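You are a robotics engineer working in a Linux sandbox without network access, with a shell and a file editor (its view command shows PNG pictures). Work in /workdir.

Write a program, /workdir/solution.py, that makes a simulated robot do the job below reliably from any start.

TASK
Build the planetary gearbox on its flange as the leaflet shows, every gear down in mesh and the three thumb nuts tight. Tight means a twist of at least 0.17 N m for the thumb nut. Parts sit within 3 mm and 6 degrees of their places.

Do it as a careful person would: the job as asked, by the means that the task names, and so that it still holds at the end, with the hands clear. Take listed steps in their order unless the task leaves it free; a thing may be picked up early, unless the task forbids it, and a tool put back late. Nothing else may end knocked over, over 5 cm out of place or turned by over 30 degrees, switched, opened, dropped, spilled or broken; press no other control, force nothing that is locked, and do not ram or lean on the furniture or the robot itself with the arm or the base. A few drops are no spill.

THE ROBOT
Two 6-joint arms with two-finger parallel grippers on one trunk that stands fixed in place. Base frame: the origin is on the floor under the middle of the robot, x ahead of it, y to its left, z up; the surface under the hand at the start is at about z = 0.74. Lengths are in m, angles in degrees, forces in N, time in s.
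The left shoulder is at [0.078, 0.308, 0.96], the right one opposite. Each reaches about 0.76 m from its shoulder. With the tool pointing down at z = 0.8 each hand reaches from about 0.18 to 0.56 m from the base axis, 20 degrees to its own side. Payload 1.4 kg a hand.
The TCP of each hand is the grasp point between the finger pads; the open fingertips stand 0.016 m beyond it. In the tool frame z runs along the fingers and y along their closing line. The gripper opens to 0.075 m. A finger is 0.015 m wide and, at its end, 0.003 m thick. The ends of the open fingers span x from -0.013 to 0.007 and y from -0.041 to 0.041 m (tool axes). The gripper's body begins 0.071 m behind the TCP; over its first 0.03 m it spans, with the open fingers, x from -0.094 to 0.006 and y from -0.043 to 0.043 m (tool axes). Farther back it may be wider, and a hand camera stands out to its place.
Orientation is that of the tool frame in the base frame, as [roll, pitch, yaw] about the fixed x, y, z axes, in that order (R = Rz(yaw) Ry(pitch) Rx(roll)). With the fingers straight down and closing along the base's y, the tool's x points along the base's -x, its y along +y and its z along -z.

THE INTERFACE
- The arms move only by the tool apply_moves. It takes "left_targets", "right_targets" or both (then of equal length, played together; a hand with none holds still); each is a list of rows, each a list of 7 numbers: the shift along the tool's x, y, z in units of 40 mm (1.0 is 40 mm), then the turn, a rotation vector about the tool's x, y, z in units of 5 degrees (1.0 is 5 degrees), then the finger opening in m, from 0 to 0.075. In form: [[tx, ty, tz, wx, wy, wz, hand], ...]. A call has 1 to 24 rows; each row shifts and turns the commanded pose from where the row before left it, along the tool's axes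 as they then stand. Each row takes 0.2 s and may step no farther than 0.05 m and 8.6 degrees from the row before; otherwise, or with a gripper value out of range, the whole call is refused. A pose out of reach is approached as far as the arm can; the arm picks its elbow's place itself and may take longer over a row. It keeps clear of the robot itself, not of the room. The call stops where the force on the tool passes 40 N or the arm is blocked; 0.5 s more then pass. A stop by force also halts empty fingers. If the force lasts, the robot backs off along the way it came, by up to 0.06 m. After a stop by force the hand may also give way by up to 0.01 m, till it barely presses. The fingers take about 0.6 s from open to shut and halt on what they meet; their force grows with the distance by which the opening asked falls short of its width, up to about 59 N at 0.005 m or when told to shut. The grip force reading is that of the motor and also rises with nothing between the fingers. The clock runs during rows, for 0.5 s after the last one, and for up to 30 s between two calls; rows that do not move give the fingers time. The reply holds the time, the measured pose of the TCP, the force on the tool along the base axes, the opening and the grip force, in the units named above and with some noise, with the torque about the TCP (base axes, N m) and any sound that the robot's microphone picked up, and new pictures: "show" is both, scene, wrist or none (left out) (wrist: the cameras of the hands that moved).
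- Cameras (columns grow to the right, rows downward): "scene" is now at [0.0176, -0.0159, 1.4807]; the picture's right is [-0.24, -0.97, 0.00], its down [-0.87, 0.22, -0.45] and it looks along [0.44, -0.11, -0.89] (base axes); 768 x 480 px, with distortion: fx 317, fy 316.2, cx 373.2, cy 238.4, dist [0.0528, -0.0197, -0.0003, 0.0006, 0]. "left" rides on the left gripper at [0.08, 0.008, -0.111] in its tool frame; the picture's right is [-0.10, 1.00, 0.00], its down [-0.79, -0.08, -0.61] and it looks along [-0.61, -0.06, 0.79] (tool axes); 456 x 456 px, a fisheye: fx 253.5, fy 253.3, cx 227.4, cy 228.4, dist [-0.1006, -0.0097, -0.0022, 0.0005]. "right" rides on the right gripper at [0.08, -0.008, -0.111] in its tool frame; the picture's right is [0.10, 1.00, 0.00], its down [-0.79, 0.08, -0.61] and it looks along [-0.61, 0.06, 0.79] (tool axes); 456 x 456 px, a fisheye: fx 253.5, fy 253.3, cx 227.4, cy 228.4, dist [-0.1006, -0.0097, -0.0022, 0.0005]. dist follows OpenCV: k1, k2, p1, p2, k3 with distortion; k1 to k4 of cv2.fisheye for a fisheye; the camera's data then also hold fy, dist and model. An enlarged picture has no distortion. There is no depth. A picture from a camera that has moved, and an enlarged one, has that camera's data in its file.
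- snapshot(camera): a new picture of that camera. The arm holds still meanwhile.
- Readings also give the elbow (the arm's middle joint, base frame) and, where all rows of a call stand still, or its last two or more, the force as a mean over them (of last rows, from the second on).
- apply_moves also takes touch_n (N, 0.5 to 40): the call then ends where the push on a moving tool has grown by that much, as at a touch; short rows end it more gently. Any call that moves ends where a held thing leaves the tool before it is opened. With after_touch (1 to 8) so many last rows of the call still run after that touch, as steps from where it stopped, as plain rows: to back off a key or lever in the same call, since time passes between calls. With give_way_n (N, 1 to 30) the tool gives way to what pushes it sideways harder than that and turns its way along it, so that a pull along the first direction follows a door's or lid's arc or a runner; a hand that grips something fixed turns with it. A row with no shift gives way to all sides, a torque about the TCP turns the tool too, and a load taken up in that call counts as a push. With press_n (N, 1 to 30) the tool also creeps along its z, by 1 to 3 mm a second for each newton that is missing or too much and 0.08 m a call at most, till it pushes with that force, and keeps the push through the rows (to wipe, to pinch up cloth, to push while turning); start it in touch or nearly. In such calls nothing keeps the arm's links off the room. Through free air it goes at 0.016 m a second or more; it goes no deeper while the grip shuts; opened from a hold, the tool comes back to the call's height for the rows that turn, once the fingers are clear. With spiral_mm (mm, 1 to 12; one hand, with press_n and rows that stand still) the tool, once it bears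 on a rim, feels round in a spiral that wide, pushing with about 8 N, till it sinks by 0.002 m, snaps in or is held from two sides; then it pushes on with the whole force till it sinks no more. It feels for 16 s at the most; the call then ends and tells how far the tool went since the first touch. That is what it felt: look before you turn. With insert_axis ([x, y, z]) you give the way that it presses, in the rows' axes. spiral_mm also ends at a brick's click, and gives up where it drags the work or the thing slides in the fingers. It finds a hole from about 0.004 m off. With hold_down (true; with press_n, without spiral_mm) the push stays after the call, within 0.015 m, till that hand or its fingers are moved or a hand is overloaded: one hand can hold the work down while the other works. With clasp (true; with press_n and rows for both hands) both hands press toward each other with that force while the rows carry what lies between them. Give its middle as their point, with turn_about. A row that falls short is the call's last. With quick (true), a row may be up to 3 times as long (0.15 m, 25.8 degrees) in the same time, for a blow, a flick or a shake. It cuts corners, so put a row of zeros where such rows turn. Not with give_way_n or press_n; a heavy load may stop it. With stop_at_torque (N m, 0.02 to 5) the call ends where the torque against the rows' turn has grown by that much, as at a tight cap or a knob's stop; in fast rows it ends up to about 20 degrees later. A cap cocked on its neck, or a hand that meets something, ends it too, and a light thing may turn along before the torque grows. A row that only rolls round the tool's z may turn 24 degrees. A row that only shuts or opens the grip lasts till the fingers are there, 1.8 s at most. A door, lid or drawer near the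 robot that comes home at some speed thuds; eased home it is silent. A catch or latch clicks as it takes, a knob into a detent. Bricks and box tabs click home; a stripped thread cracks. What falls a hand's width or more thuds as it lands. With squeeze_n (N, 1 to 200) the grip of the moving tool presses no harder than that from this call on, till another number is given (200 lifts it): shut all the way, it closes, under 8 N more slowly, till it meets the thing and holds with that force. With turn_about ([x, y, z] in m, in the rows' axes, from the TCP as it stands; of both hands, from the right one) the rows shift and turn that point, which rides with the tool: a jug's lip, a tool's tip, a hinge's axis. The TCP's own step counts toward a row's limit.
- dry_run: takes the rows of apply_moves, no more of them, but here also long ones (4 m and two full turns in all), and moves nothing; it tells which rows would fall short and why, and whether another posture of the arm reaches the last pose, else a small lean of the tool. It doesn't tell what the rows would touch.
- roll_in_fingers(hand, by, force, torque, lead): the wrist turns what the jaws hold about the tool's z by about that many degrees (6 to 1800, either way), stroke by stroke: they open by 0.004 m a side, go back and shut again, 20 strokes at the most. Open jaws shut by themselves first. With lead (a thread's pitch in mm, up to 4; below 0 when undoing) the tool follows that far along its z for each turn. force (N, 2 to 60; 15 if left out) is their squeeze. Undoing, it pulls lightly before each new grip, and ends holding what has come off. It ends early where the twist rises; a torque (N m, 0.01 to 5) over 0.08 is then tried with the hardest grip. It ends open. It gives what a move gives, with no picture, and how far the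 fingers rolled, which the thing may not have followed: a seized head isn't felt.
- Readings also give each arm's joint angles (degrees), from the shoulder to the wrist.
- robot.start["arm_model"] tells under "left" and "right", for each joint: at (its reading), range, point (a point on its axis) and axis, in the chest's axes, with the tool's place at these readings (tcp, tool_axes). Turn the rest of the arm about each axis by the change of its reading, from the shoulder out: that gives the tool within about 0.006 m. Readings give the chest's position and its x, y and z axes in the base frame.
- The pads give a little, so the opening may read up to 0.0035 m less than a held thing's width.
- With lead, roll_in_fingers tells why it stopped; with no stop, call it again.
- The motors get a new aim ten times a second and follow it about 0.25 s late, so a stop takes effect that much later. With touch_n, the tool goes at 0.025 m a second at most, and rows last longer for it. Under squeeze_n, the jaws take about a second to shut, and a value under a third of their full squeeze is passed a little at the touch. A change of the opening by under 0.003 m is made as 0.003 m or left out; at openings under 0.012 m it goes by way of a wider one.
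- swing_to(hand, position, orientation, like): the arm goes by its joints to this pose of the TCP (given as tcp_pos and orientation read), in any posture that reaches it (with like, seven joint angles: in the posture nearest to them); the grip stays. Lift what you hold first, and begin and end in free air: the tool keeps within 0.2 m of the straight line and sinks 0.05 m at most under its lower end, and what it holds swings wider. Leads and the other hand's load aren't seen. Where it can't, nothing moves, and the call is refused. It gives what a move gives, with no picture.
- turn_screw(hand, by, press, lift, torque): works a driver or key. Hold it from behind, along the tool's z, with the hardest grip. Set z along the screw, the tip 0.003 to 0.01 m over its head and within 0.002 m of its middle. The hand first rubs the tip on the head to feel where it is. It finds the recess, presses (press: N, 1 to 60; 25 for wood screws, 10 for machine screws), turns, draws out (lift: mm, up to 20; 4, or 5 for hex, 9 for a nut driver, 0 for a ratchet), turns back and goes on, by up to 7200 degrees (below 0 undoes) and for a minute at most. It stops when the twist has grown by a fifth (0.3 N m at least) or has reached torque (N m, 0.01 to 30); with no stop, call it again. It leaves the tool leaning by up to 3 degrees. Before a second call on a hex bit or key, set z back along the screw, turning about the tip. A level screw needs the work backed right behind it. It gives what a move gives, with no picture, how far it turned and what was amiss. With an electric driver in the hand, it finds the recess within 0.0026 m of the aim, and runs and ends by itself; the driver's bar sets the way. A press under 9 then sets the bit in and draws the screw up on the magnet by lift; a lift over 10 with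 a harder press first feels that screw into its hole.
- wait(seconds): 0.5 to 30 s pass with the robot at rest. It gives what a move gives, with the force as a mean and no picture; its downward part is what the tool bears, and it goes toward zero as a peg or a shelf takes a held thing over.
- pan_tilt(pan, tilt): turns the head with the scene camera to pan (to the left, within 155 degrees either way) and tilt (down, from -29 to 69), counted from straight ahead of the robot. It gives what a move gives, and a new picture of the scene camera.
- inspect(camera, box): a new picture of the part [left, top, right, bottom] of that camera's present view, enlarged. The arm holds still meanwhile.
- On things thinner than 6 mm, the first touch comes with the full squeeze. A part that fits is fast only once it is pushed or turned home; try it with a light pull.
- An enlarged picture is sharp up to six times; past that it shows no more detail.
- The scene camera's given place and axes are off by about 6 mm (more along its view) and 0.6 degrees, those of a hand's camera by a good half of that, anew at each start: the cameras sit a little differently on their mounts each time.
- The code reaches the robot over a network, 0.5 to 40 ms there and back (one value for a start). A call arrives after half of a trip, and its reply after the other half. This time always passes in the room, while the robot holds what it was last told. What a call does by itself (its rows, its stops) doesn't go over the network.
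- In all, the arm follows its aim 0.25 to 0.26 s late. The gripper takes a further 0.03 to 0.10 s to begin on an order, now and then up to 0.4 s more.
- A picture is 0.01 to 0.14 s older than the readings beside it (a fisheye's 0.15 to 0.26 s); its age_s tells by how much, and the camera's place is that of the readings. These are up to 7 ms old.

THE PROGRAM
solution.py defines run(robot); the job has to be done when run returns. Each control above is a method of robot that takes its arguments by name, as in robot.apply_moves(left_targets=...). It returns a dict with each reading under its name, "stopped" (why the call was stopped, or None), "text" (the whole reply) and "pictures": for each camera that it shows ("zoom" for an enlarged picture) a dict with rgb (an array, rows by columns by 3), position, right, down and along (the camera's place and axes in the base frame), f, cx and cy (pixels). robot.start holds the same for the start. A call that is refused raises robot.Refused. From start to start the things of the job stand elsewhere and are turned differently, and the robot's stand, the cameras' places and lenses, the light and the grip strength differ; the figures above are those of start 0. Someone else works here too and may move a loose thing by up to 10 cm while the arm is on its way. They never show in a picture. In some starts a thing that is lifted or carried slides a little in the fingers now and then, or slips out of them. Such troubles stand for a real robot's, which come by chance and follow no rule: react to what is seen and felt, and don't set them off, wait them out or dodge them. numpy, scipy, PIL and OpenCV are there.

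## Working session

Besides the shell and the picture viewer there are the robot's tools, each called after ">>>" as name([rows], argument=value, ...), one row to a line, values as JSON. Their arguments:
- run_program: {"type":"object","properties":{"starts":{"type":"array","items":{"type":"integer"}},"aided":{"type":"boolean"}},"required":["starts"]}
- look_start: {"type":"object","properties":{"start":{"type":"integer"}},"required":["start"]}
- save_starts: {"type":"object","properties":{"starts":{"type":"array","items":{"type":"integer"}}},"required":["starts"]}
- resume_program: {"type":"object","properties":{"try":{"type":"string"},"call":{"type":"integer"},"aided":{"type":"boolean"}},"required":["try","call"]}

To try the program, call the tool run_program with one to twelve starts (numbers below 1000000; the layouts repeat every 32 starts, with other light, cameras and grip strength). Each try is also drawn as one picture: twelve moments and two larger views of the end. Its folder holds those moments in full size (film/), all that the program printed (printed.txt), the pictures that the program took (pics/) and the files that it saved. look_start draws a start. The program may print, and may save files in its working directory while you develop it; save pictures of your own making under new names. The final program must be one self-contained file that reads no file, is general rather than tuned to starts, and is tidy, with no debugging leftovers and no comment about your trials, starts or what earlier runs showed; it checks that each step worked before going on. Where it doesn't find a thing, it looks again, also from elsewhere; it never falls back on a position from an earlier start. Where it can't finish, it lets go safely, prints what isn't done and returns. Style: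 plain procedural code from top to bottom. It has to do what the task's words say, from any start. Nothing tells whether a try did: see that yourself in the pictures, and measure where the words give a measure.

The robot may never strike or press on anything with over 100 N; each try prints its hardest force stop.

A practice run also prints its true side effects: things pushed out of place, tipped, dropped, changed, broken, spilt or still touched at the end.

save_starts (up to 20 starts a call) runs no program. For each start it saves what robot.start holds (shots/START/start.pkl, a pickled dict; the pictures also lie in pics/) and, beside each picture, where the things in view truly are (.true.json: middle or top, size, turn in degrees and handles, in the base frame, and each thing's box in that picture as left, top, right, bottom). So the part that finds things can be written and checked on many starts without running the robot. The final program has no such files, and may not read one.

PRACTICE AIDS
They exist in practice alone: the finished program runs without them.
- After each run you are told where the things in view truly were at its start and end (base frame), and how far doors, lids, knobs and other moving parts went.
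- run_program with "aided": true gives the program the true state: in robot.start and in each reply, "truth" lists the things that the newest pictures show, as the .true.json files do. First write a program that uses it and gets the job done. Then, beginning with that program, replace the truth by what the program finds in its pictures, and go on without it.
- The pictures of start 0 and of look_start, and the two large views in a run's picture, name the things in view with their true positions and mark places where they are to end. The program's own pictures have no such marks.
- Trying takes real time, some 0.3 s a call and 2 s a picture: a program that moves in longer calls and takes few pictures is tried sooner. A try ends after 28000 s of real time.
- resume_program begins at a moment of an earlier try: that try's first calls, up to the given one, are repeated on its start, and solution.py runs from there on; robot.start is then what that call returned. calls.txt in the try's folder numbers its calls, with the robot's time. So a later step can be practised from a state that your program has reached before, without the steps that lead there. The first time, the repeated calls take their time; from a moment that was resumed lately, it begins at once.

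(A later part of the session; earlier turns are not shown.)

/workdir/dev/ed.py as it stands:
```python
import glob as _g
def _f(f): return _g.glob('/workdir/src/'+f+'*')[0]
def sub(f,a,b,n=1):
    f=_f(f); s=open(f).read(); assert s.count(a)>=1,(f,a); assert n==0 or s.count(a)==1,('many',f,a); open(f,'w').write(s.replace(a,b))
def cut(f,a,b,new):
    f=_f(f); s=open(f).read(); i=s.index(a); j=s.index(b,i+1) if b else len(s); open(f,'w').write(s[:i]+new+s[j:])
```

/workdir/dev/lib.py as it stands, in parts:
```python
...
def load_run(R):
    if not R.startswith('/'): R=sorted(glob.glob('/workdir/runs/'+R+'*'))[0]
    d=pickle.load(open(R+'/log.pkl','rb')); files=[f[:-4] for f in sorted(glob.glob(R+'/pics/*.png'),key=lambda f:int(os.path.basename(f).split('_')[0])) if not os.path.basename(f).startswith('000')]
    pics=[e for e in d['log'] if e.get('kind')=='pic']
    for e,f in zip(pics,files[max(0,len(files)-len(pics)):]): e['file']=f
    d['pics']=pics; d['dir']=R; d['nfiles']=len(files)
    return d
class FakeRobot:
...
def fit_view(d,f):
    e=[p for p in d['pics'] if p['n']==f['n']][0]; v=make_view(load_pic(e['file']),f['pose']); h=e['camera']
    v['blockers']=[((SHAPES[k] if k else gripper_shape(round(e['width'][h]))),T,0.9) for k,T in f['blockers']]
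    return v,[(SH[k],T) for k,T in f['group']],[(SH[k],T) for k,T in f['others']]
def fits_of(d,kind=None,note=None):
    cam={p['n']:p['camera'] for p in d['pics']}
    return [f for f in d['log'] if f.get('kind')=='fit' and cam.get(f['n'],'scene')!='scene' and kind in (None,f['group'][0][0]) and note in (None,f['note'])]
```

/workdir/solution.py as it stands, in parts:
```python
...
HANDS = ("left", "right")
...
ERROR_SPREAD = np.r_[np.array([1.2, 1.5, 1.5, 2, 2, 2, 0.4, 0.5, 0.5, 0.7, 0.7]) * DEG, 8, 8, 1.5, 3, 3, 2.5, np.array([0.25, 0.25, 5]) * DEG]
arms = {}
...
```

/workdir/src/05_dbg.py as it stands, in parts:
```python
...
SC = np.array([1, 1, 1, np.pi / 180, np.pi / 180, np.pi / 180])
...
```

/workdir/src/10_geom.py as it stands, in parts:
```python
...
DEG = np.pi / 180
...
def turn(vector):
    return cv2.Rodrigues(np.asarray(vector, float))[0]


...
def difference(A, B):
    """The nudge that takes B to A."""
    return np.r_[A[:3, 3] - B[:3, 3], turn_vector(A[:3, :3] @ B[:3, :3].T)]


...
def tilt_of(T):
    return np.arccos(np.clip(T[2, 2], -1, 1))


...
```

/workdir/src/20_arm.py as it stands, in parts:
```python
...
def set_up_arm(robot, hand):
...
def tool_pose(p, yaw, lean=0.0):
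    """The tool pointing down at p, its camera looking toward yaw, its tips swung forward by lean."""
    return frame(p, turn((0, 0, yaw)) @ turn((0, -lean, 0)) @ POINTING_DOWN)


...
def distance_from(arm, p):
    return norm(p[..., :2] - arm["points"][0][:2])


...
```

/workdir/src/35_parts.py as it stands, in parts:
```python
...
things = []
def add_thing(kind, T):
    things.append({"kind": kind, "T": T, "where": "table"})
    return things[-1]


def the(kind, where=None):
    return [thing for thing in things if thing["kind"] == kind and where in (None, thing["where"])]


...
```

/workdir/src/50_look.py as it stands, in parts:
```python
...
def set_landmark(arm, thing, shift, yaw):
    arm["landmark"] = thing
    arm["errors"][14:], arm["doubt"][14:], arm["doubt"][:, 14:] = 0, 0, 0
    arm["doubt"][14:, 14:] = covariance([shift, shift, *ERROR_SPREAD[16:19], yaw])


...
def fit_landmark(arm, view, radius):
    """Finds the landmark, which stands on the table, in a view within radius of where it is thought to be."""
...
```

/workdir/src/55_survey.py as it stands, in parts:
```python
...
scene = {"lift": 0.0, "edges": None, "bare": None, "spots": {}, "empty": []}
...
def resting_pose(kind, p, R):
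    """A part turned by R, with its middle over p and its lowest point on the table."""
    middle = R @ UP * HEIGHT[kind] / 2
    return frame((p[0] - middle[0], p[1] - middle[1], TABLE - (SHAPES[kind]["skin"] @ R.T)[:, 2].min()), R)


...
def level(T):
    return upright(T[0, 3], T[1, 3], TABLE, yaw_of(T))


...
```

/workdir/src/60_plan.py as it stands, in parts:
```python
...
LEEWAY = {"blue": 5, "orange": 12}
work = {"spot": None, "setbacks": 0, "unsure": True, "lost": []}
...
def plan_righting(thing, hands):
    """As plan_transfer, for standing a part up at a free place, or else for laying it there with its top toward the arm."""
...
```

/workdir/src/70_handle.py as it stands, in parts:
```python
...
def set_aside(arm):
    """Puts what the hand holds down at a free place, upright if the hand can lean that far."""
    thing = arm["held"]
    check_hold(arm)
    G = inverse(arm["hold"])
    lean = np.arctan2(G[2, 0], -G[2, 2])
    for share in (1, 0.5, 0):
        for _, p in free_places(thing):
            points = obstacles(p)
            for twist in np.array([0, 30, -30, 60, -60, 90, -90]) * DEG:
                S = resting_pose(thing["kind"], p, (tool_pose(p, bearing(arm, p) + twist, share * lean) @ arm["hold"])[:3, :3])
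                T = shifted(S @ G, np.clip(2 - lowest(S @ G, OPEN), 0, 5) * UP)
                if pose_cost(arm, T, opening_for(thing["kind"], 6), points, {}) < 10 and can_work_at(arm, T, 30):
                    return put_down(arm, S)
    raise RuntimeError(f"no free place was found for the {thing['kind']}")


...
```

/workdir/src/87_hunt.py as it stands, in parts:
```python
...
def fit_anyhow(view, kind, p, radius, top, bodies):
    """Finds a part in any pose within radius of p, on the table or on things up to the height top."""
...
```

View /tmp/p.png

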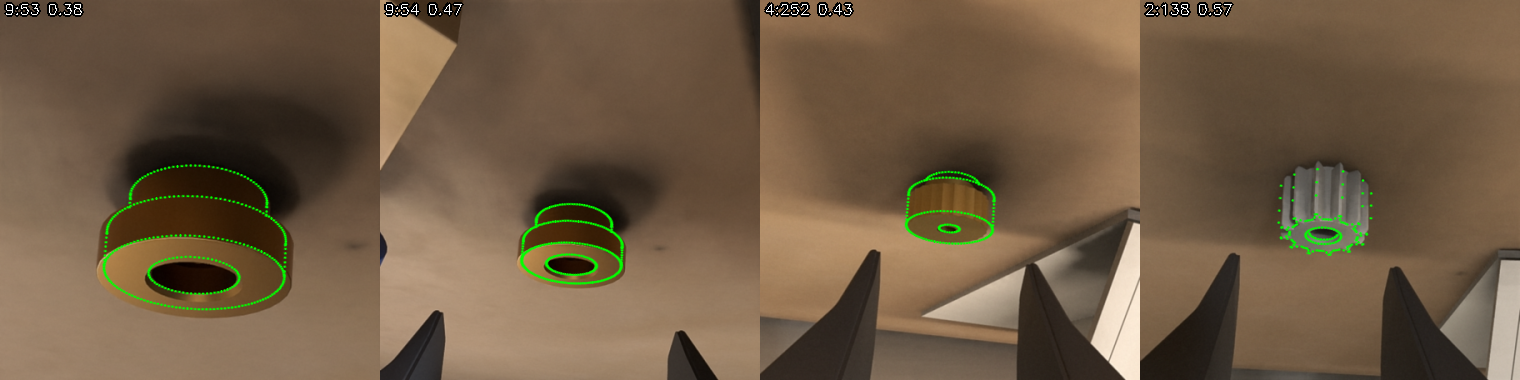

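```bash
cd /workdir && cat > dev/t_fl.py <<'E'
import sys; sys.path.insert(0,'/workdir/dev')
exec(open('/workdir/dev/lib.py').read())
for a in sys.argv[1:]:
    s,n=map(int,a.split(':')); d=load_run('023_start%d'%s); e={e['n']:e for e in d['pics']}[n]; f=[f for f in fits_of(d) if f['n']==n][0]
    h=e['camera']; arms.clear(); things.clear(); set_up_arm(FakeRobot(d['start']),h); arm=arms[h]
    arm['errors']=np.r_[e['errors'][h][:14],np.zeros(6)]; arm['now']=e['q'][h]; arm['doubt']=np.diag((0.01*ERROR_SPREAD)**2)
    v,g,o=fit_view(d,f); th=add_thing(f['group'][0][0],level(f['T'])); set_landmark(arm,th,3,5*DEG)
    t=time.time(); T,sup=fit_landmark(arm,v,8); print(a,th['kind'],'%.2f -> %.2f'%(f['support'],sup),difference(T,th['T'])/SC,'%.1fs'%(time.time()-t))
E
python3 dev/t_fl.py 9:53 9:54 4:252 4:251 2:138 4:67 9:125 6:179 0:150
```

```text
9:53 bush 0.38 -> 0.75 [-6.04 -9.59  6.07  0.29  0.18  0.06] 0.1s
9:54 bush 0.47 -> 0.77 [-5.81 -9.62  5.87  0.2   0.06  0.03] 0.1s
4:252 nut 0.43 -> 0.84 [10.33  2.59 -3.54 -0.04  0.11  0.01] 0.1s
4:251 nut 0.34 -> 0.79 [ 9.57  3.85 -3.51 -0.03  0.09  0.02] 0.1s
2:138 planet 0.57 -> 0.61 [ 1.98  0.09 -1.21 -0.02  0.04  1.59] 0.1s
4:67 planet 0.50 -> 0.85 [-1.36  2.55  4.1  -0.09  0.   -1.69] 0.1s
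9:125 planet 0.38 -> 0.90 [-2.15 -1.98  2.91  0.1   0.01  8.81] 0.1s
6:179 planet 0.49 -> 0.73 [ 3.32 -0.96 -2.63 -0.03  0.07  1.08] 0.1s
0:150 planet 0.67 -> 0.80 [ 2.44  0.17 -2.59  0.02  0.03 -0.35] 0.1s
```

```bash
cd /workdir && cat > dev/t_right.py <<'E'
import sys; sys.path.insert(0,'/workdir/dev')
exec(open('/workdir/dev/lib.py').read())
R=sys.argv[1]; d=load_run(R); files=sorted(glob.glob(d['dir']+'/state_*.pkl')); rng=np.random.default_rng(int(sys.argv[2]))
for kind,tilt in (('blue',44),('blue',44),('orange',46),('planet',90),('planet',90),('nut',90),('nut',180),('nut',180),('red',90),('bush',66),('bush',180),('ring',180),('blue',180),('cover',150)):
    st=pickle.load(open(files[2],'rb')); arms.clear(); arms.update(st['arms']); things[:]=st['things']; scene.update(st['scene']); work.update(st['work'])
    for a in arms.values(): a['errors']=np.r_[a['errors'][:14],np.zeros(6)]
    th=the(kind,'table')[rng.integers(len(the(kind,'table')))]
    th['T']=resting_pose(kind,th['T'][:3,3],turn((0,0,rng.random()*6.3))@turn((0,tilt*DEG,0)))
    out=[]
    for k in range(4):
        t=time.time(); pl=plan_righting(th,HANDS)
        if pl is None: out.append('NONE %.0fs'%(time.time()-t)); break
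        arm,G,S=pl; ln=lambda T:np.arctan2(T[2,0],-T[2,2])/DEG
        out.append('%s r%.0f lean %.0f -> r%.0f lean %.0f tilt %.0f (%.0fs)'%(arm['hand'][0],distance_from(arm,th['T'][:3,3]),ln(th['T']@G),distance_from(arm,S[:3,3]),ln(S@G),tilt_of(S)/DEG,time.time()-t))
        th['T']=S
        if tilt_of(S)<LEEWAY.get(kind,22)*DEG: break
    print(kind,tilt,' | '.join(out),flush=True)
print(np.arctan2(*(lambda T:(T[2,0],-T[2,2]))(tool_pose((0,0,0),0,20*DEG)))/DEG)
E
python3 dev/t_right.py 023_start0 0
```

```text
blue 44 l r345 lean 3 -> r647 lean -40 tilt 0 (2s)
blue 44 l r339 lean 4 -> r647 lean -40 tilt 0 (1s)
orange 46 r r343 lean 16 -> r341 lean -30 tilt 0 (0s)
planet 90 l r549 lean -10 -> r541 lean -10 tilt 90 (1s) | r r289 lean 40 -> r375 lean -40 tilt 10 (0s)
planet 90 l r544 lean -20 -> r524 lean -20 tilt 90 (0s) | r r293 lean -40 -> r376 lean 40 tilt 10 (0s)
nut 90 r r308 lean 30 -> r313 lean -40 tilt 20 (0s)
nut 180 r r309 lean -40 -> r305 lean 40 tilt 100 (1s) | r r305 lean 40 -> r307 lean -40 tilt 20 (0s)
nut 180 r r309 lean -40 -> r305 lean 40 tilt 100 (1s) | r r305 lean 40 -> r307 lean -40 tilt 20 (0s)
red 90 r r450 lean -10 -> r418 lean -10 tilt 90 (1s) | r r418 lean 30 -> r409 lean -40 tilt 20 (0s)
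bush 66 l r353 lean 16 -> r643 lean -40 tilt 10 (0s)
bush 180 r r523 lean -40 -> r407 lean 40 tilt 100 (1s) | r r407 lean -40 -> r407 lean 40 tilt 20 (0s)
ring 180 l r475 lean -40 -> r453 lean 40 tilt 100 (1s) | l r453 lean 30 -> r453 lean 40 tilt 90 (1s) | l r453 lean 50 -> r450 lean -30 tilt 10 (1s)
blue 180 r r667 lean -50 -> r391 lean 40 tilt 90 (1s) | r r391 lean -0 -> r413 lean -0 tilt 90 (0s) | r r413 lean -50 -> r390 lean 40 tilt 0 (0s)
cover 150 NONE 0s
-20.0
```

```bash
cd /workdir && python3 - <<'E'
exec(open('dev/ed.py').read())
sub('70','lean = np.arctan2(G[2, 0], -G[2, 2])','lean = np.arctan2(-G[2, 0], -G[2, 2])')
E
cat > dev/t_any.py <<'E'
import sys; sys.path.insert(0,'/workdir/dev')
exec(open('/workdir/dev/lib.py').read())
d=load_run('023_start'+sys.argv[1])
for f in fits_of(d,None,'seated')[:15]:
    k=f['group'][0][0]
    if k=='planet' and f['n']%2: continue
    v,g,o=fit_view(d,f); o=[(s,T.copy()) for s,T in o]; p=np.r_[f['T'][:2,3]+[12,-9],740]; top=max(20,f['T'][2,3]-740+10)
    t=time.time(); T,sup=fit_anyhow(v,k,p,65,top,o); dt=time.time()-t
    t=time.time(); T2,sup2=fit_anyhow(v,k,p,65,top,o+[(g[0][0],f['T'])]); dt2=time.time()-t
    print(k,'sup %.2f'%sup,None if T is None else (difference(T,f['T'])/SC)[:3],'tilt %.0f'%(0 if T is None else tilt_of(T)/DEG),'%.0fs'%dt,'| absent: %.2f %.0fs'%(sup2,dt2),flush=True)
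E
(timeout 560 python3 dev/t_any.py 5 > /tmp/a.txt & timeout 560 python3 dev/t_any.py 7 > /tmp/b.txt; wait); cat /tmp/a.txt /tmp/b.txt
```

```text
bush sup 0.87 [-0.15 -0.25  0.07] tilt 2 0s | absent: 0.45 4s
blue sup 0.89 [-0.05 -0.02  0.03] tilt 0 1s | absent: 0.00 11s
ring sup 0.55 [-4.23  0.71 21.17] tilt 162 8s | absent: 0.39 7s
planet sup 0.87 [-18.97 -28.49 -18.72] tilt 71 3s | absent: 0.91 3s
planet sup 0.87 [ 45.57 -28.79 -28.07] tilt 63 3s | absent: 0.87 3s
orange sup 0.89 [ 0.01 -0.14  0.13] tilt 0 1s | absent: 0.39 19s
ring sup 0.35 [-7.44  2.62 10.03] tilt 87 11s | absent: 0.00 10s
planet sup 0.81 [ 0.83 -1.25  1.37] tilt 1 0s | absent: 0.72 4s
red sup 0.69 [27.87 22.66 42.01] tilt 136 6s | absent: 0.46 6s
cover sup 0.37 [-1.19 -1.73 -0.06] tilt 23 13s | absent: 0.34 13s
nut sup 0.85 [-0.02  0.26 -0.3 ] tilt 1 0s | absent: 0.58 5s
nut sup 0.95 [ 1.03  1.44 -1.73] tilt 1 0s | absent: 0.35 4s
bush sup 0.88 [-0.38  0.12  0.46] tilt 1 0s | absent: 0.27 3s
blue sup 0.75 [ 0.07  0.08 52.15] tilt 180 11s | absent: 0.00 11s
ring sup 0.93 [ 0.   -0.22 26.2 ] tilt 180 1s | absent: 0.40 8s
orange sup 0.84 [-0.27 -0.12  0.33] tilt 1 1s | absent: 0.00 15s
ring sup 0.80 [-0.08  0.06  0.1 ] tilt 0 1s | absent: 0.00 10s
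planet sup 0.79 [ -8.03 -18.7  -43.77] tilt 92 4s | absent: 0.79 4s
red sup 0.47 [20.69 20.19 45.98] tilt 155 6s | absent: 0.50 6s
cover sup 0.81 [-0.   -0.01  0.  ] tilt 0 1s | absent: 0.49 12s
nut sup 0.92 [ 0.18  0.17 -0.28] tilt 1 0s | absent: 0.45 4s
nut sup 0.86 [-0.02 -0.06  0.04] tilt 0 0s | absent: 0.59 4s
```

```bash
cd /workdir && ls && wc -l src/*.py
```

```text
__pycache__
build.sh
dev
old
pics
runs
shots
solution.py
src
start0
     7 src/00_head.py
    72 src/05_dbg.py
    70 src/10_geom.py
   291 src/20_arm.py
   115 src/30_shapes.py
   168 src/35_parts.py
   212 src/40_fit.py
   121 src/50_look.py
   211 src/55_survey.py
   264 src/60_plan.py
   295 src/70_handle.py
   216 src/80_build.py
    94 src/85_nuts.py
   103 src/87_hunt.py
   124 src/90_run.py
  2363 total
```

```bash
cd /workdir && cat src/00_head.py src/05_dbg.py src/10_geom.py src/20_arm.py
```

```text
"""Builds the planetary gearbox of the leaflet on its flange."""
import functools

import cv2
import numpy as np
from scipy.spatial import ConvexHull
from scipy.spatial.transform import Rotation
#DBGFILE
import pickle, time, traceback
LOG = []
TXT = []
CUR = {"tag": "", "pic": 0, "truth": None}


def trace(*a):
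    t = max([x.get("t", 0) for x in arms.values()] + [0])
    TXT.append("%6.1f p%-3d " % (t, CUR["pic"]) + " ".join(
        np.array2string(x, precision=2, suppress_small=True, max_line_width=300) if isinstance(x, np.ndarray)
        else "%.2f" % x if isinstance(x, float) else str(x) for x in a))


def trace_move(arm, piece, reply):
    LOG.append(dict(kind="move", tag=CUR["tag"], hand=arm["hand"], t=reply["t"], path=np.array(piece), q=arm["q"].copy(), width=arm["width"], grip=arm["grip"],
                    force=arm["force"], moment=arm["moment"], stopped=reply["stopped"]))
    extra = [k for k in reply if "sound" in k or "heard" in k]
    if reply["stopped"] or extra:
        trace("STOP/SOUND", arm["hand"], reply["stopped"], [(k, reply[k]) for k in extra])


def trace_picture(camera, reply, **more):
    CUR["pic"] += 1
    CUR["truth"] = reply.get("truth")
    LOG.append(dict(kind="pic", tag=CUR["tag"], camera=camera, n=CUR["pic"], truth=reply.get("truth"),
                    q={h: a["q"].copy() for h, a in arms.items()}, aim={h: a["aim"].copy() for h, a in arms.items()}, errors={h: a["errors"].copy() for h, a in arms.items()}, mount={h: a["mount"] for h, a in arms.items()}, tool={h: tool_now(a) for h, a in arms.items()}, width={h: a["width"] for h, a in arms.items()}, **more))


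def trace_end(robot):
    pickle.dump(dict(log=LOG, start={k: v for k, v in robot.start.items()}), open("log.pkl", "wb"))
    open("log.txt", "w").write("\n".join(TXT) + "\n")


SC = np.array([1, 1, 1, np.pi / 180, np.pi / 180, np.pi / 180])


def trace_fit(view, group, T, others, support, note=""):
    P, D = visible_edges(view, group, T, others)
    kinds = lambda items: [s.get("kind") for s, *_ in items]
    LOG.append(dict(kind="fit", tag=CUR["tag"], n=view.get("number"), pixels=project(view, apply(T, P)).astype(np.float32), support=support, note=note, T=T, pose=view["pose"],
                    group=list(zip(kinds(group), [p for _, p in group])), others=list(zip(kinds(others), [p for _, p in others])),
                    blockers=list(zip(kinds(view["blockers"]), [b[1] for b in view["blockers"]]))))


class Counting:
    def __init__(self, robot):
        self.robot, self.calls, self.start, self.Refused = robot, 0, robot.start, robot.Refused

    def __getattr__(self, name):
        def call(**options):
            self.calls += 1
            return getattr(self.robot, name)(**options)
        return call


def checkpoint(robot):
    state = dict(arms={h: {k: v for k, v in a.items() if k != "robot"} for h, a in arms.items()}, things=things, scene=scene, work=work)
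    for a in state["arms"].values():
        a["lens"] = dict(a["lens"], image=np.zeros((456, 456, 0)))
    pickle.dump(state, open("state_%04d.pkl" % robot.calls, "wb"))
    trace("CHECKPOINT", robot.calls, "built", len(stack()))
    trace_end(robot)


def restore(robot, blob):
    import base64, zlib
    state = pickle.loads(zlib.decompress(base64.b64decode(blob)))
    arms.update({h: dict(a, robot=robot) for h, a in state["arms"].items()})
    things[:] = state["things"]
    scene.update(state["scene"])
    work.update(state["work"])


# ---------------------------------------------------------------- geometry (mm and radians)

DEG = np.pi / 180
UP = np.array([0.0, 0.0, 1.0])


def turn(vector):
    return cv2.Rodrigues(np.asarray(vector, float))[0]


def turn_vector(R):
    return Rotation.from_matrix(R).as_rotvec()


def frame(p=(0, 0, 0), R=np.eye(3)):
    T = np.eye(4)
    T[:3, :3], T[:3, 3] = R, p
    return T


def upright(x=0.0, y=0.0, z=0.0, yaw=0.0):
    return frame((x, y, z), turn((0, 0, yaw)))


def inverse(T):
    return frame(-T[:3, :3].T @ T[:3, 3], T[:3, :3].T)


def apply(T, P):
    return np.asarray(P, float) @ T[:3, :3].T + T[:3, 3]


def shifted(T, d):
    return frame(T[:3, 3] + d, T[:3, :3])


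def nudged(T, d):
    """T shifted by d[:3] and turned about its own origin by d[3:], both in the outer frame's axes."""
    return frame(T[:3, 3] + d[:3], turn(d[3:]) @ T[:3, :3])


def difference(A, B):
    """The nudge that takes B to A."""
    return np.r_[A[:3, 3] - B[:3, 3], turn_vector(A[:3, :3] @ B[:3, :3].T)]


def yaw_of(T):
    return np.arctan2(T[1, 0] - T[0, 1], T[0, 0] + T[1, 1])


def tilt_of(T):
    return np.arccos(np.clip(T[2, 2], -1, 1))


def wrap(angle, period=2 * np.pi):
    return (angle + period / 2) % period - period / 2


def polar(radius, angle, z=0.0):
    return np.array([radius * np.cos(angle), radius * np.sin(angle), z])


def norm(v):
    return np.linalg.norm(v, axis=-1)


def unit(v):
    return v / np.maximum(norm(v), 1e-12)[..., None]


# ---------------------------------------------------------------- the arms: where they are

HANDS = ("left", "right")
JOINTS = [0, 1, 3, 4, 5, 6]
POINTING_DOWN = np.diag([-1.0, 1.0, -1.0])
OPEN, EMPTY = 75.0, 2.5
TABLE = 740.0
# The share of a motor's lag behind its aim by which the link in turn lags behind the motor's reading.
GIVE = np.array([0.3, 0.05, 0.04, 0.09, 0.14, 0.12])
# How far an aim must lead each joint to overcome its friction, upward and downward.
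PLAY = np.array([[0.45, 1.2, 0.85, 0.85, 0.72, 0.8], [-0.45, -1.45, -1.2, -0.72, -0.72, -0.8]]) * DEG
STIFFNESS = np.array([80, 80, 80, 8, 8, 8]) * 1000.0  # N mm per radian
# What each arm learns from its pictures: six joint offsets, five sags, a shift of its foot, and how the landmark that it looks at is off.
USUAL_ERRORS = np.r_[np.zeros(6), np.array([0.2, 0.9, 0.2, 1.4, 1.2]) * DEG, np.zeros(9)]
ERROR_SPREAD = np.r_[np.array([1.2, 1.5, 1.5, 2, 2, 2, 0.4, 0.5, 0.5, 0.7, 0.7]) * DEG, 8, 8, 1.5, 3, 3, 2.5, np.array([0.25, 0.25, 5]) * DEG]
arms = {}


def set_up_arm(robot, hand):
    start = robot.start
    model = start["arm_model"][hand]
    chest = np.array(start["chest position"]) * 1000
    tool = frame(np.array(model["tcp"]) * 1000 + chest, Rotation.from_matrix(np.array(model["tool_axes"]).T).as_matrix())
    arm = {"hand": hand, "side": 1 if hand == "left" else -1, "robot": robot, "tool": tool, "sent": tool,
           "at": np.array(model["at"])[JOINTS] * DEG, "limits": np.array(model["range"])[JOINTS] * DEG,
           "points": np.array(model["point"])[JOINTS] * 1000 + chest, "axes": unit(np.array(model["axis"])[JOINTS]),
           "grip": OPEN, "lens": make_view(start["pictures"][hand]), "play": PLAY.copy(), "held": None, "parked": False, "calibrated": False,
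           "errors": USUAL_ERRORS.copy(), "doubt": np.diag(ERROR_SPREAD ** 2), "landmark": None}
    arm["aim"] = arm["at"].copy()
    arm["mount"] = arm["given mount"] = inverse(tool) @ arm["lens"]["given"]
    arms[hand] = arm
    take_readings(arm, start)


def chain(arm, q):
    """The tool's pose at the joint angles q, with each joint's point and axis."""
    R, p, points, axes = np.eye(3), np.zeros(3), [], []
    for point, axis, angle in zip(arm["points"], arm["axes"], q - arm["at"]):
        points.append(R @ point + p)
        axes.append(R @ axis)
        R = R @ turn(axis * angle)
        p = points[-1] - R @ point
    return frame(p, R) @ arm["tool"], np.array(points), np.array(axes)


def read_pose(arm, q):
    return chain(arm, q)[0]


def jacobian(arm, q, p=None):
    """How a frame at p (the TCP if left out) that rides with the tool moves with each joint."""
    T, points, axes = chain(arm, q)
    return np.vstack([np.cross(axes, (T[:3, 3] if p is None else p) - points).T, axes.T])


def error_terms(arm, q):
    """How each offset and each sag bends the joints at q."""
    T, points, axes = chain(arm, q)
    hand, loaded = apply(T, [-30, 0, -110]), [1, 1, 2, 3, 4]
    terms = np.eye(6, 11)
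    terms[loaded, range(6, 11)] = np.cross(np.array([hand, points[2], hand, hand, hand]) - points[loaded], axes[loaded])[:, 2] / 300
    return terms


def true_pose(arm, q):
    return shifted(read_pose(arm, q + error_terms(arm, q) @ arm["errors"][:11]), arm["errors"][11:14])


def tool_now(arm):
    return true_pose(arm, arm["now"])


def joints_for(arm, T, q):
    """Joint readings near q at which the tool truly is at T, or None where it can't get there with room to spare."""
    scale = np.array([1, 1, 1, 200, 200, 200.0])
    for _ in range(25):
        miss = difference(T, true_pose(arm, q)) * scale
        if norm(miss) < 0.03:
            return q if within_limits(arm, q) else None
        J = jacobian(arm, q) * scale[:, None]
        step = np.linalg.solve(J.T @ J + 20 * np.eye(6), J.T @ miss)
        q = q + step * min(1, 0.5 / np.abs(step).max())
    return None


def clear_of_trunk(T):
    wrist, camera = apply(T, [(-44, 0, -132), (80, 0, -111)])
    return (wrist[0] > 246 or abs(wrist[1]) > 300) and (camera[0] > 195 or abs(camera[1]) > 400 or camera[2] > 1000)


def reachable(arm, T):
    """As joints_for, from the posture that the arm usually has there."""
    if not clear_of_trunk(T):
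        return None
    way, side = bearing(arm, T[:3, 3]), arm["side"]
    return joints_for(arm, T, np.array([-side * way, 45 * DEG, 75 * DEG, 50 * DEG, 90 * DEG, side * wrap(heading_of(T) - way)]))


def within_limits(arm, q, spare=2.5 * DEG):
    return bool((q > arm["limits"][:, 0] + spare).all() and (q < arm["limits"][:, 1] - spare).all() and q[2] > 29 * DEG)


def take_readings(arm, reply):
    """The joint readings are rounded coarsely, so they are sharpened with the reading of the tool's pose."""
    hand = arm["hand"]
    q = np.array(reply[hand + "_joint angles"])[JOINTS] * DEG
    T = frame(np.array(reply[hand + "_tcp_pos"]) * 1000, Rotation.from_euler("xyz", reply[hand + "_orientation"], degrees=True).as_matrix())
    weight = np.array([10, 10, 10, 2000, 2000, 2000])
    J = np.vstack([jacobian(arm, q) * weight[:, None], 2000 * np.eye(6)])
    arm["q"] = q + np.linalg.lstsq(J, np.r_[difference(T, read_pose(arm, q)) * weight, np.zeros(6)], rcond=None)[0]
    arm["now"] = arm["q"] - GIVE * (arm["aim"] - arm["q"]).clip(-6 * DEG, 6 * DEG)
    LOG.append(dict(kind="read", hand=hand, q=q, T=T))  #DBG
    arm["width"] = reply[hand + "_width"] * 1000
    arm["squeeze"] = reply[hand + "_finger_force"]
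    arm["force"] = np.array(reply.get(hand + "_mean force", reply[hand + "_wrist_force"]))  #DBG
    arm["moment"] = np.array(reply[hand + "_moment"])
    arm["t"] = reply["t"]  #DBG


def tool_pose(p, yaw, lean=0.0):
    """The tool pointing down at p, its camera looking toward yaw, its tips swung forward by lean."""
    return frame(p, turn((0, 0, yaw)) @ turn((0, -lean, 0)) @ POINTING_DOWN)


def heading_of(T):
    return np.arctan2(-T[0, 1], T[1, 1])


def bearing(arm, p):
    return np.arctan2(p[1] - arm["points"][0][1], p[0] - arm["points"][0][0])


def distance_from(arm, p):
    return norm(p[..., :2] - arm["points"][0][:2])


def out_from(arm, radius, angle, z):
    return arm["points"][0] * [1, 1, 0] + polar(radius, angle, z)


# ---------------------------------------------------------------- the arms: moving them against their friction

def send(arm, aims, grip=None, **options):
    """Plays joint aims as rows. Returns why the robot stopped, or None."""
    arm["grip"] = arm["grip"] if grip is None else float(np.clip(grip, 0, OPEN))
    path = [arm["aim"]]
    for q in aims:
        d, last = difference(read_pose(arm, q), read_pose(arm, path[-1])), path[-1]
        count = int(max(norm(d[:3]) / 45, norm(d[3:]) / (8 * DEG))) + 1
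        path += [last + (q - last) * k / count for k in range(1, count + 1)]
    for first in range(1, len(path), 24):
        rows, piece = [], path[first:first + 24]
        for q in piece:
            T = read_pose(arm, q)
            step = inverse(arm["sent"]) @ T
            rows.append([*map(float, step[:3, 3] / 40), *map(float, turn_vector(step[:3, :3]) / (5 * DEG)), arm["grip"] / 1000])
            arm["sent"] = T
        reply = arm["robot"].apply_moves(**{arm["hand"] + "_targets": rows}, **options)
        arm["aim"] = piece[-1].copy()
        take_readings(arm, reply)
        trace_move(arm, piece, reply)  #DBG
        if reply["stopped"]:
            regain_aim(arm)
            return reply["stopped"]
    return None


def regain_aim(arm):
    """After a call that moved the aim by itself, sets it to where the arm stands."""
    arm["aim"] = arm["q"].copy()
    arm["sent"] = read_pose(arm, arm["aim"])
    angles = Rotation.from_matrix(arm["sent"][:3, :3]).as_euler("xyz", degrees=True)
    try:
        reply = arm["robot"].swing_to(hand=arm["hand"], position=(arm["sent"][:3, 3] / 1000).tolist(), orientation=angles.tolist(),
                                      like=np.insert(arm["aim"] / DEG, 2, 0).tolist())
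    except arm["robot"].Refused:
        trace("STOP swing refused")  #DBG
        reply = arm["robot"].wait(seconds=0.5)
    take_readings(arm, reply)


def resting_aim(arm, q):
    return q + arm["play"].mean(0)


def leading_aim(arm, q, way):
    return q + np.where(way > 0, arm["play"][0], np.where(way < 0, arm["play"][1], arm["play"].mean(0)))


def relax(arm, rows=2, grip=None):
    """Sets the aim to the middle of each joint's play, where the joints neither creep nor push."""
    return send(arm, [resting_aim(arm, arm["now"])] * rows, grip)


def drive(arm, path, grip=None, hold=2, free=True, press=0.0):
    """Follows a path of joint angles, with the aim leading each joint by its play. In free air it learns that play.

    With press it also bears down with so many newtons."""
    marks, way, ways = arm["now"].copy(), np.zeros(6), []
    for q in path:
        moved = np.where(way * (q - marks) > 0, way, np.sign(q - marks) * (np.abs(q - marks) > 0.15 * DEG))
        marks, way = np.where(moved != 0, q, marks), np.where(moved != 0, moved, way)
        ways.append(way)
    begin = arm["now"]
    loaded = lambda q: q - press * jacobian(arm, q)[2] / STIFFNESS
    aims = [leading_aim(arm, loaded(q), w) for q, w in zip(path, ways[1:] + ways[-1:])]
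    stopped = send(arm, [resting_aim(arm, loaded(begin)) / 2 + leading_aim(arm, loaded(begin), ways[0]) / 2] + aims + aims[-1:] * hold, grip)
    if free and hold and not stopped:
        if (np.abs(arm["aim"] - arm["q"]) > 2.2 * np.abs(PLAY).max(0) + 0.7 * DEG).any():
            trace("STOP fell short", (arm["aim"] - arm["q"]) / DEG)  #DBG
            regain_aim(arm)
            return "the arm fell short"
        recent = (path[-1] - ([begin] + path)[-min(4, len(path) + 1)]) * way > 0.5 * DEG
        for joint in np.flatnonzero(recent):
            side = int(way[joint] < 0)
            lag = np.clip(arm["aim"][joint] - arm["now"][joint], *np.sort(PLAY[side, joint] * np.array([-0.2, 2.0])))
            arm["play"][side, joint] += 0.3 * (lag - arm["play"][side, joint])
    return stopped


def eased(count):
    """Shares of a way that begins and ends gently, for about so many full steps."""
    speeds = np.minimum(np.minimum(np.arange(1, count + 3), np.arange(count + 2, 0, -1)), 3.0)
    return np.cumsum(speeds) / speeds.sum()


def straight_path(arm, A, B, q, step=12.0):
    """Joint angles that take the tool straight from A to B, or None."""
    d, path = difference(B, A), []
    for share in eased(int(max(norm(d[:3]) / step, norm(d[3:]) / (5 * DEG)))):
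        q = joints_for(arm, nudged(A, d * share), q)
        if q is None:
            return None
        path.append(q)
    return path


def joint_path(arm, a, b):
    d = difference(read_pose(arm, b), read_pose(arm, a))
    count = max(norm(d[:3]) / 35, norm(d[3:]) / (6.5 * DEG), np.abs(b - a).max() / (8 * DEG))
    return [a + (b - a) * share for share in eased(int(count))]


def go_straight(arm, T, step=12.0, grip=None, hold=2, free=True):
    """Returns whether the tool could go the whole way."""
    path = straight_path(arm, tool_now(arm), T, arm["now"], step)
    return path is not None and not drive(arm, path, grip, hold, free)


SMALL_STEP_NOISE = np.array([0.1, 0.28, 0.28, 0.1, 0.06, 0.06]) * DEG
CHOICES = [np.array([k >> j & 1 for j in range(6)], bool) for k in range(64)]


def trim_joints(arm, change):
    """Small changes are made by a short kick of the aim, larger ones by a step."""
    kick = (np.abs(change) < 0.45 * DEG) & (SMALL_STEP_NOISE < 0.2 * DEG)
    rest = resting_aim(arm, arm["now"] + change)
    step = leading_aim(arm, arm["now"] + change, change)
    kicked = rest + np.sign(change) * np.array([0.8, 0, 0, 1.1, 0.95, 1.05]) * DEG + change * [1.1, 0, 0, 1.6, 1.8, 1.7]
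    steps = [np.where(kick, rest, step)] * (0 if (kick | (change == 0)).all() else 3)
    send(arm, steps + [np.where(kick, kicked, step), rest, rest])


def settle(arm, T, point, allowed, last_joint=None):
    """Trims the joints till a point of the tool is where T puts it, within the allowed shifts and turns.

    What last_joint would have to do for that is left for later. Returns how many trims it took."""
    for trims in range(8):
        here, there = tool_now(arm) @ frame(point), T @ frame(point)
        miss = difference(there, here) / allowed
        J = jacobian(arm, arm["now"], here[:3, 3]) / allowed[:, None]
        if last_joint is not None:
            across = np.eye(6) - np.outer(unit(J[:, last_joint]), unit(J[:, last_joint]))
            miss, J = across @ miss, across @ J
        options = []
        for chosen in CHOICES:
            if last_joint is None or not chosen[last_joint]:
                change = np.zeros(6)
                change[chosen] = np.linalg.lstsq(J[:, chosen], miss, rcond=None)[0]
                noise = (SMALL_STEP_NOISE + 0.12 * np.abs(change).clip(0, DEG)) * chosen * norm(J.T)
                options.append((norm(miss - J @ change) ** 2 + 0.7 * norm(noise) ** 2, change))
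        cost, change = min(options, key=lambda option: option[0])
        if norm(miss) < 1 or cost > norm(miss) ** 2 - 0.35:
            break
        before = arm["now"]  #DBG
        trim_joints(arm, change)
        LOG.append(dict(kind="trim", want=change, got=arm["now"] - before, hand=arm["hand"], tag=CUR["tag"]))  #DBG
    trace("   settled", trims, miss * allowed / SC)  #DBG
    return trims
```

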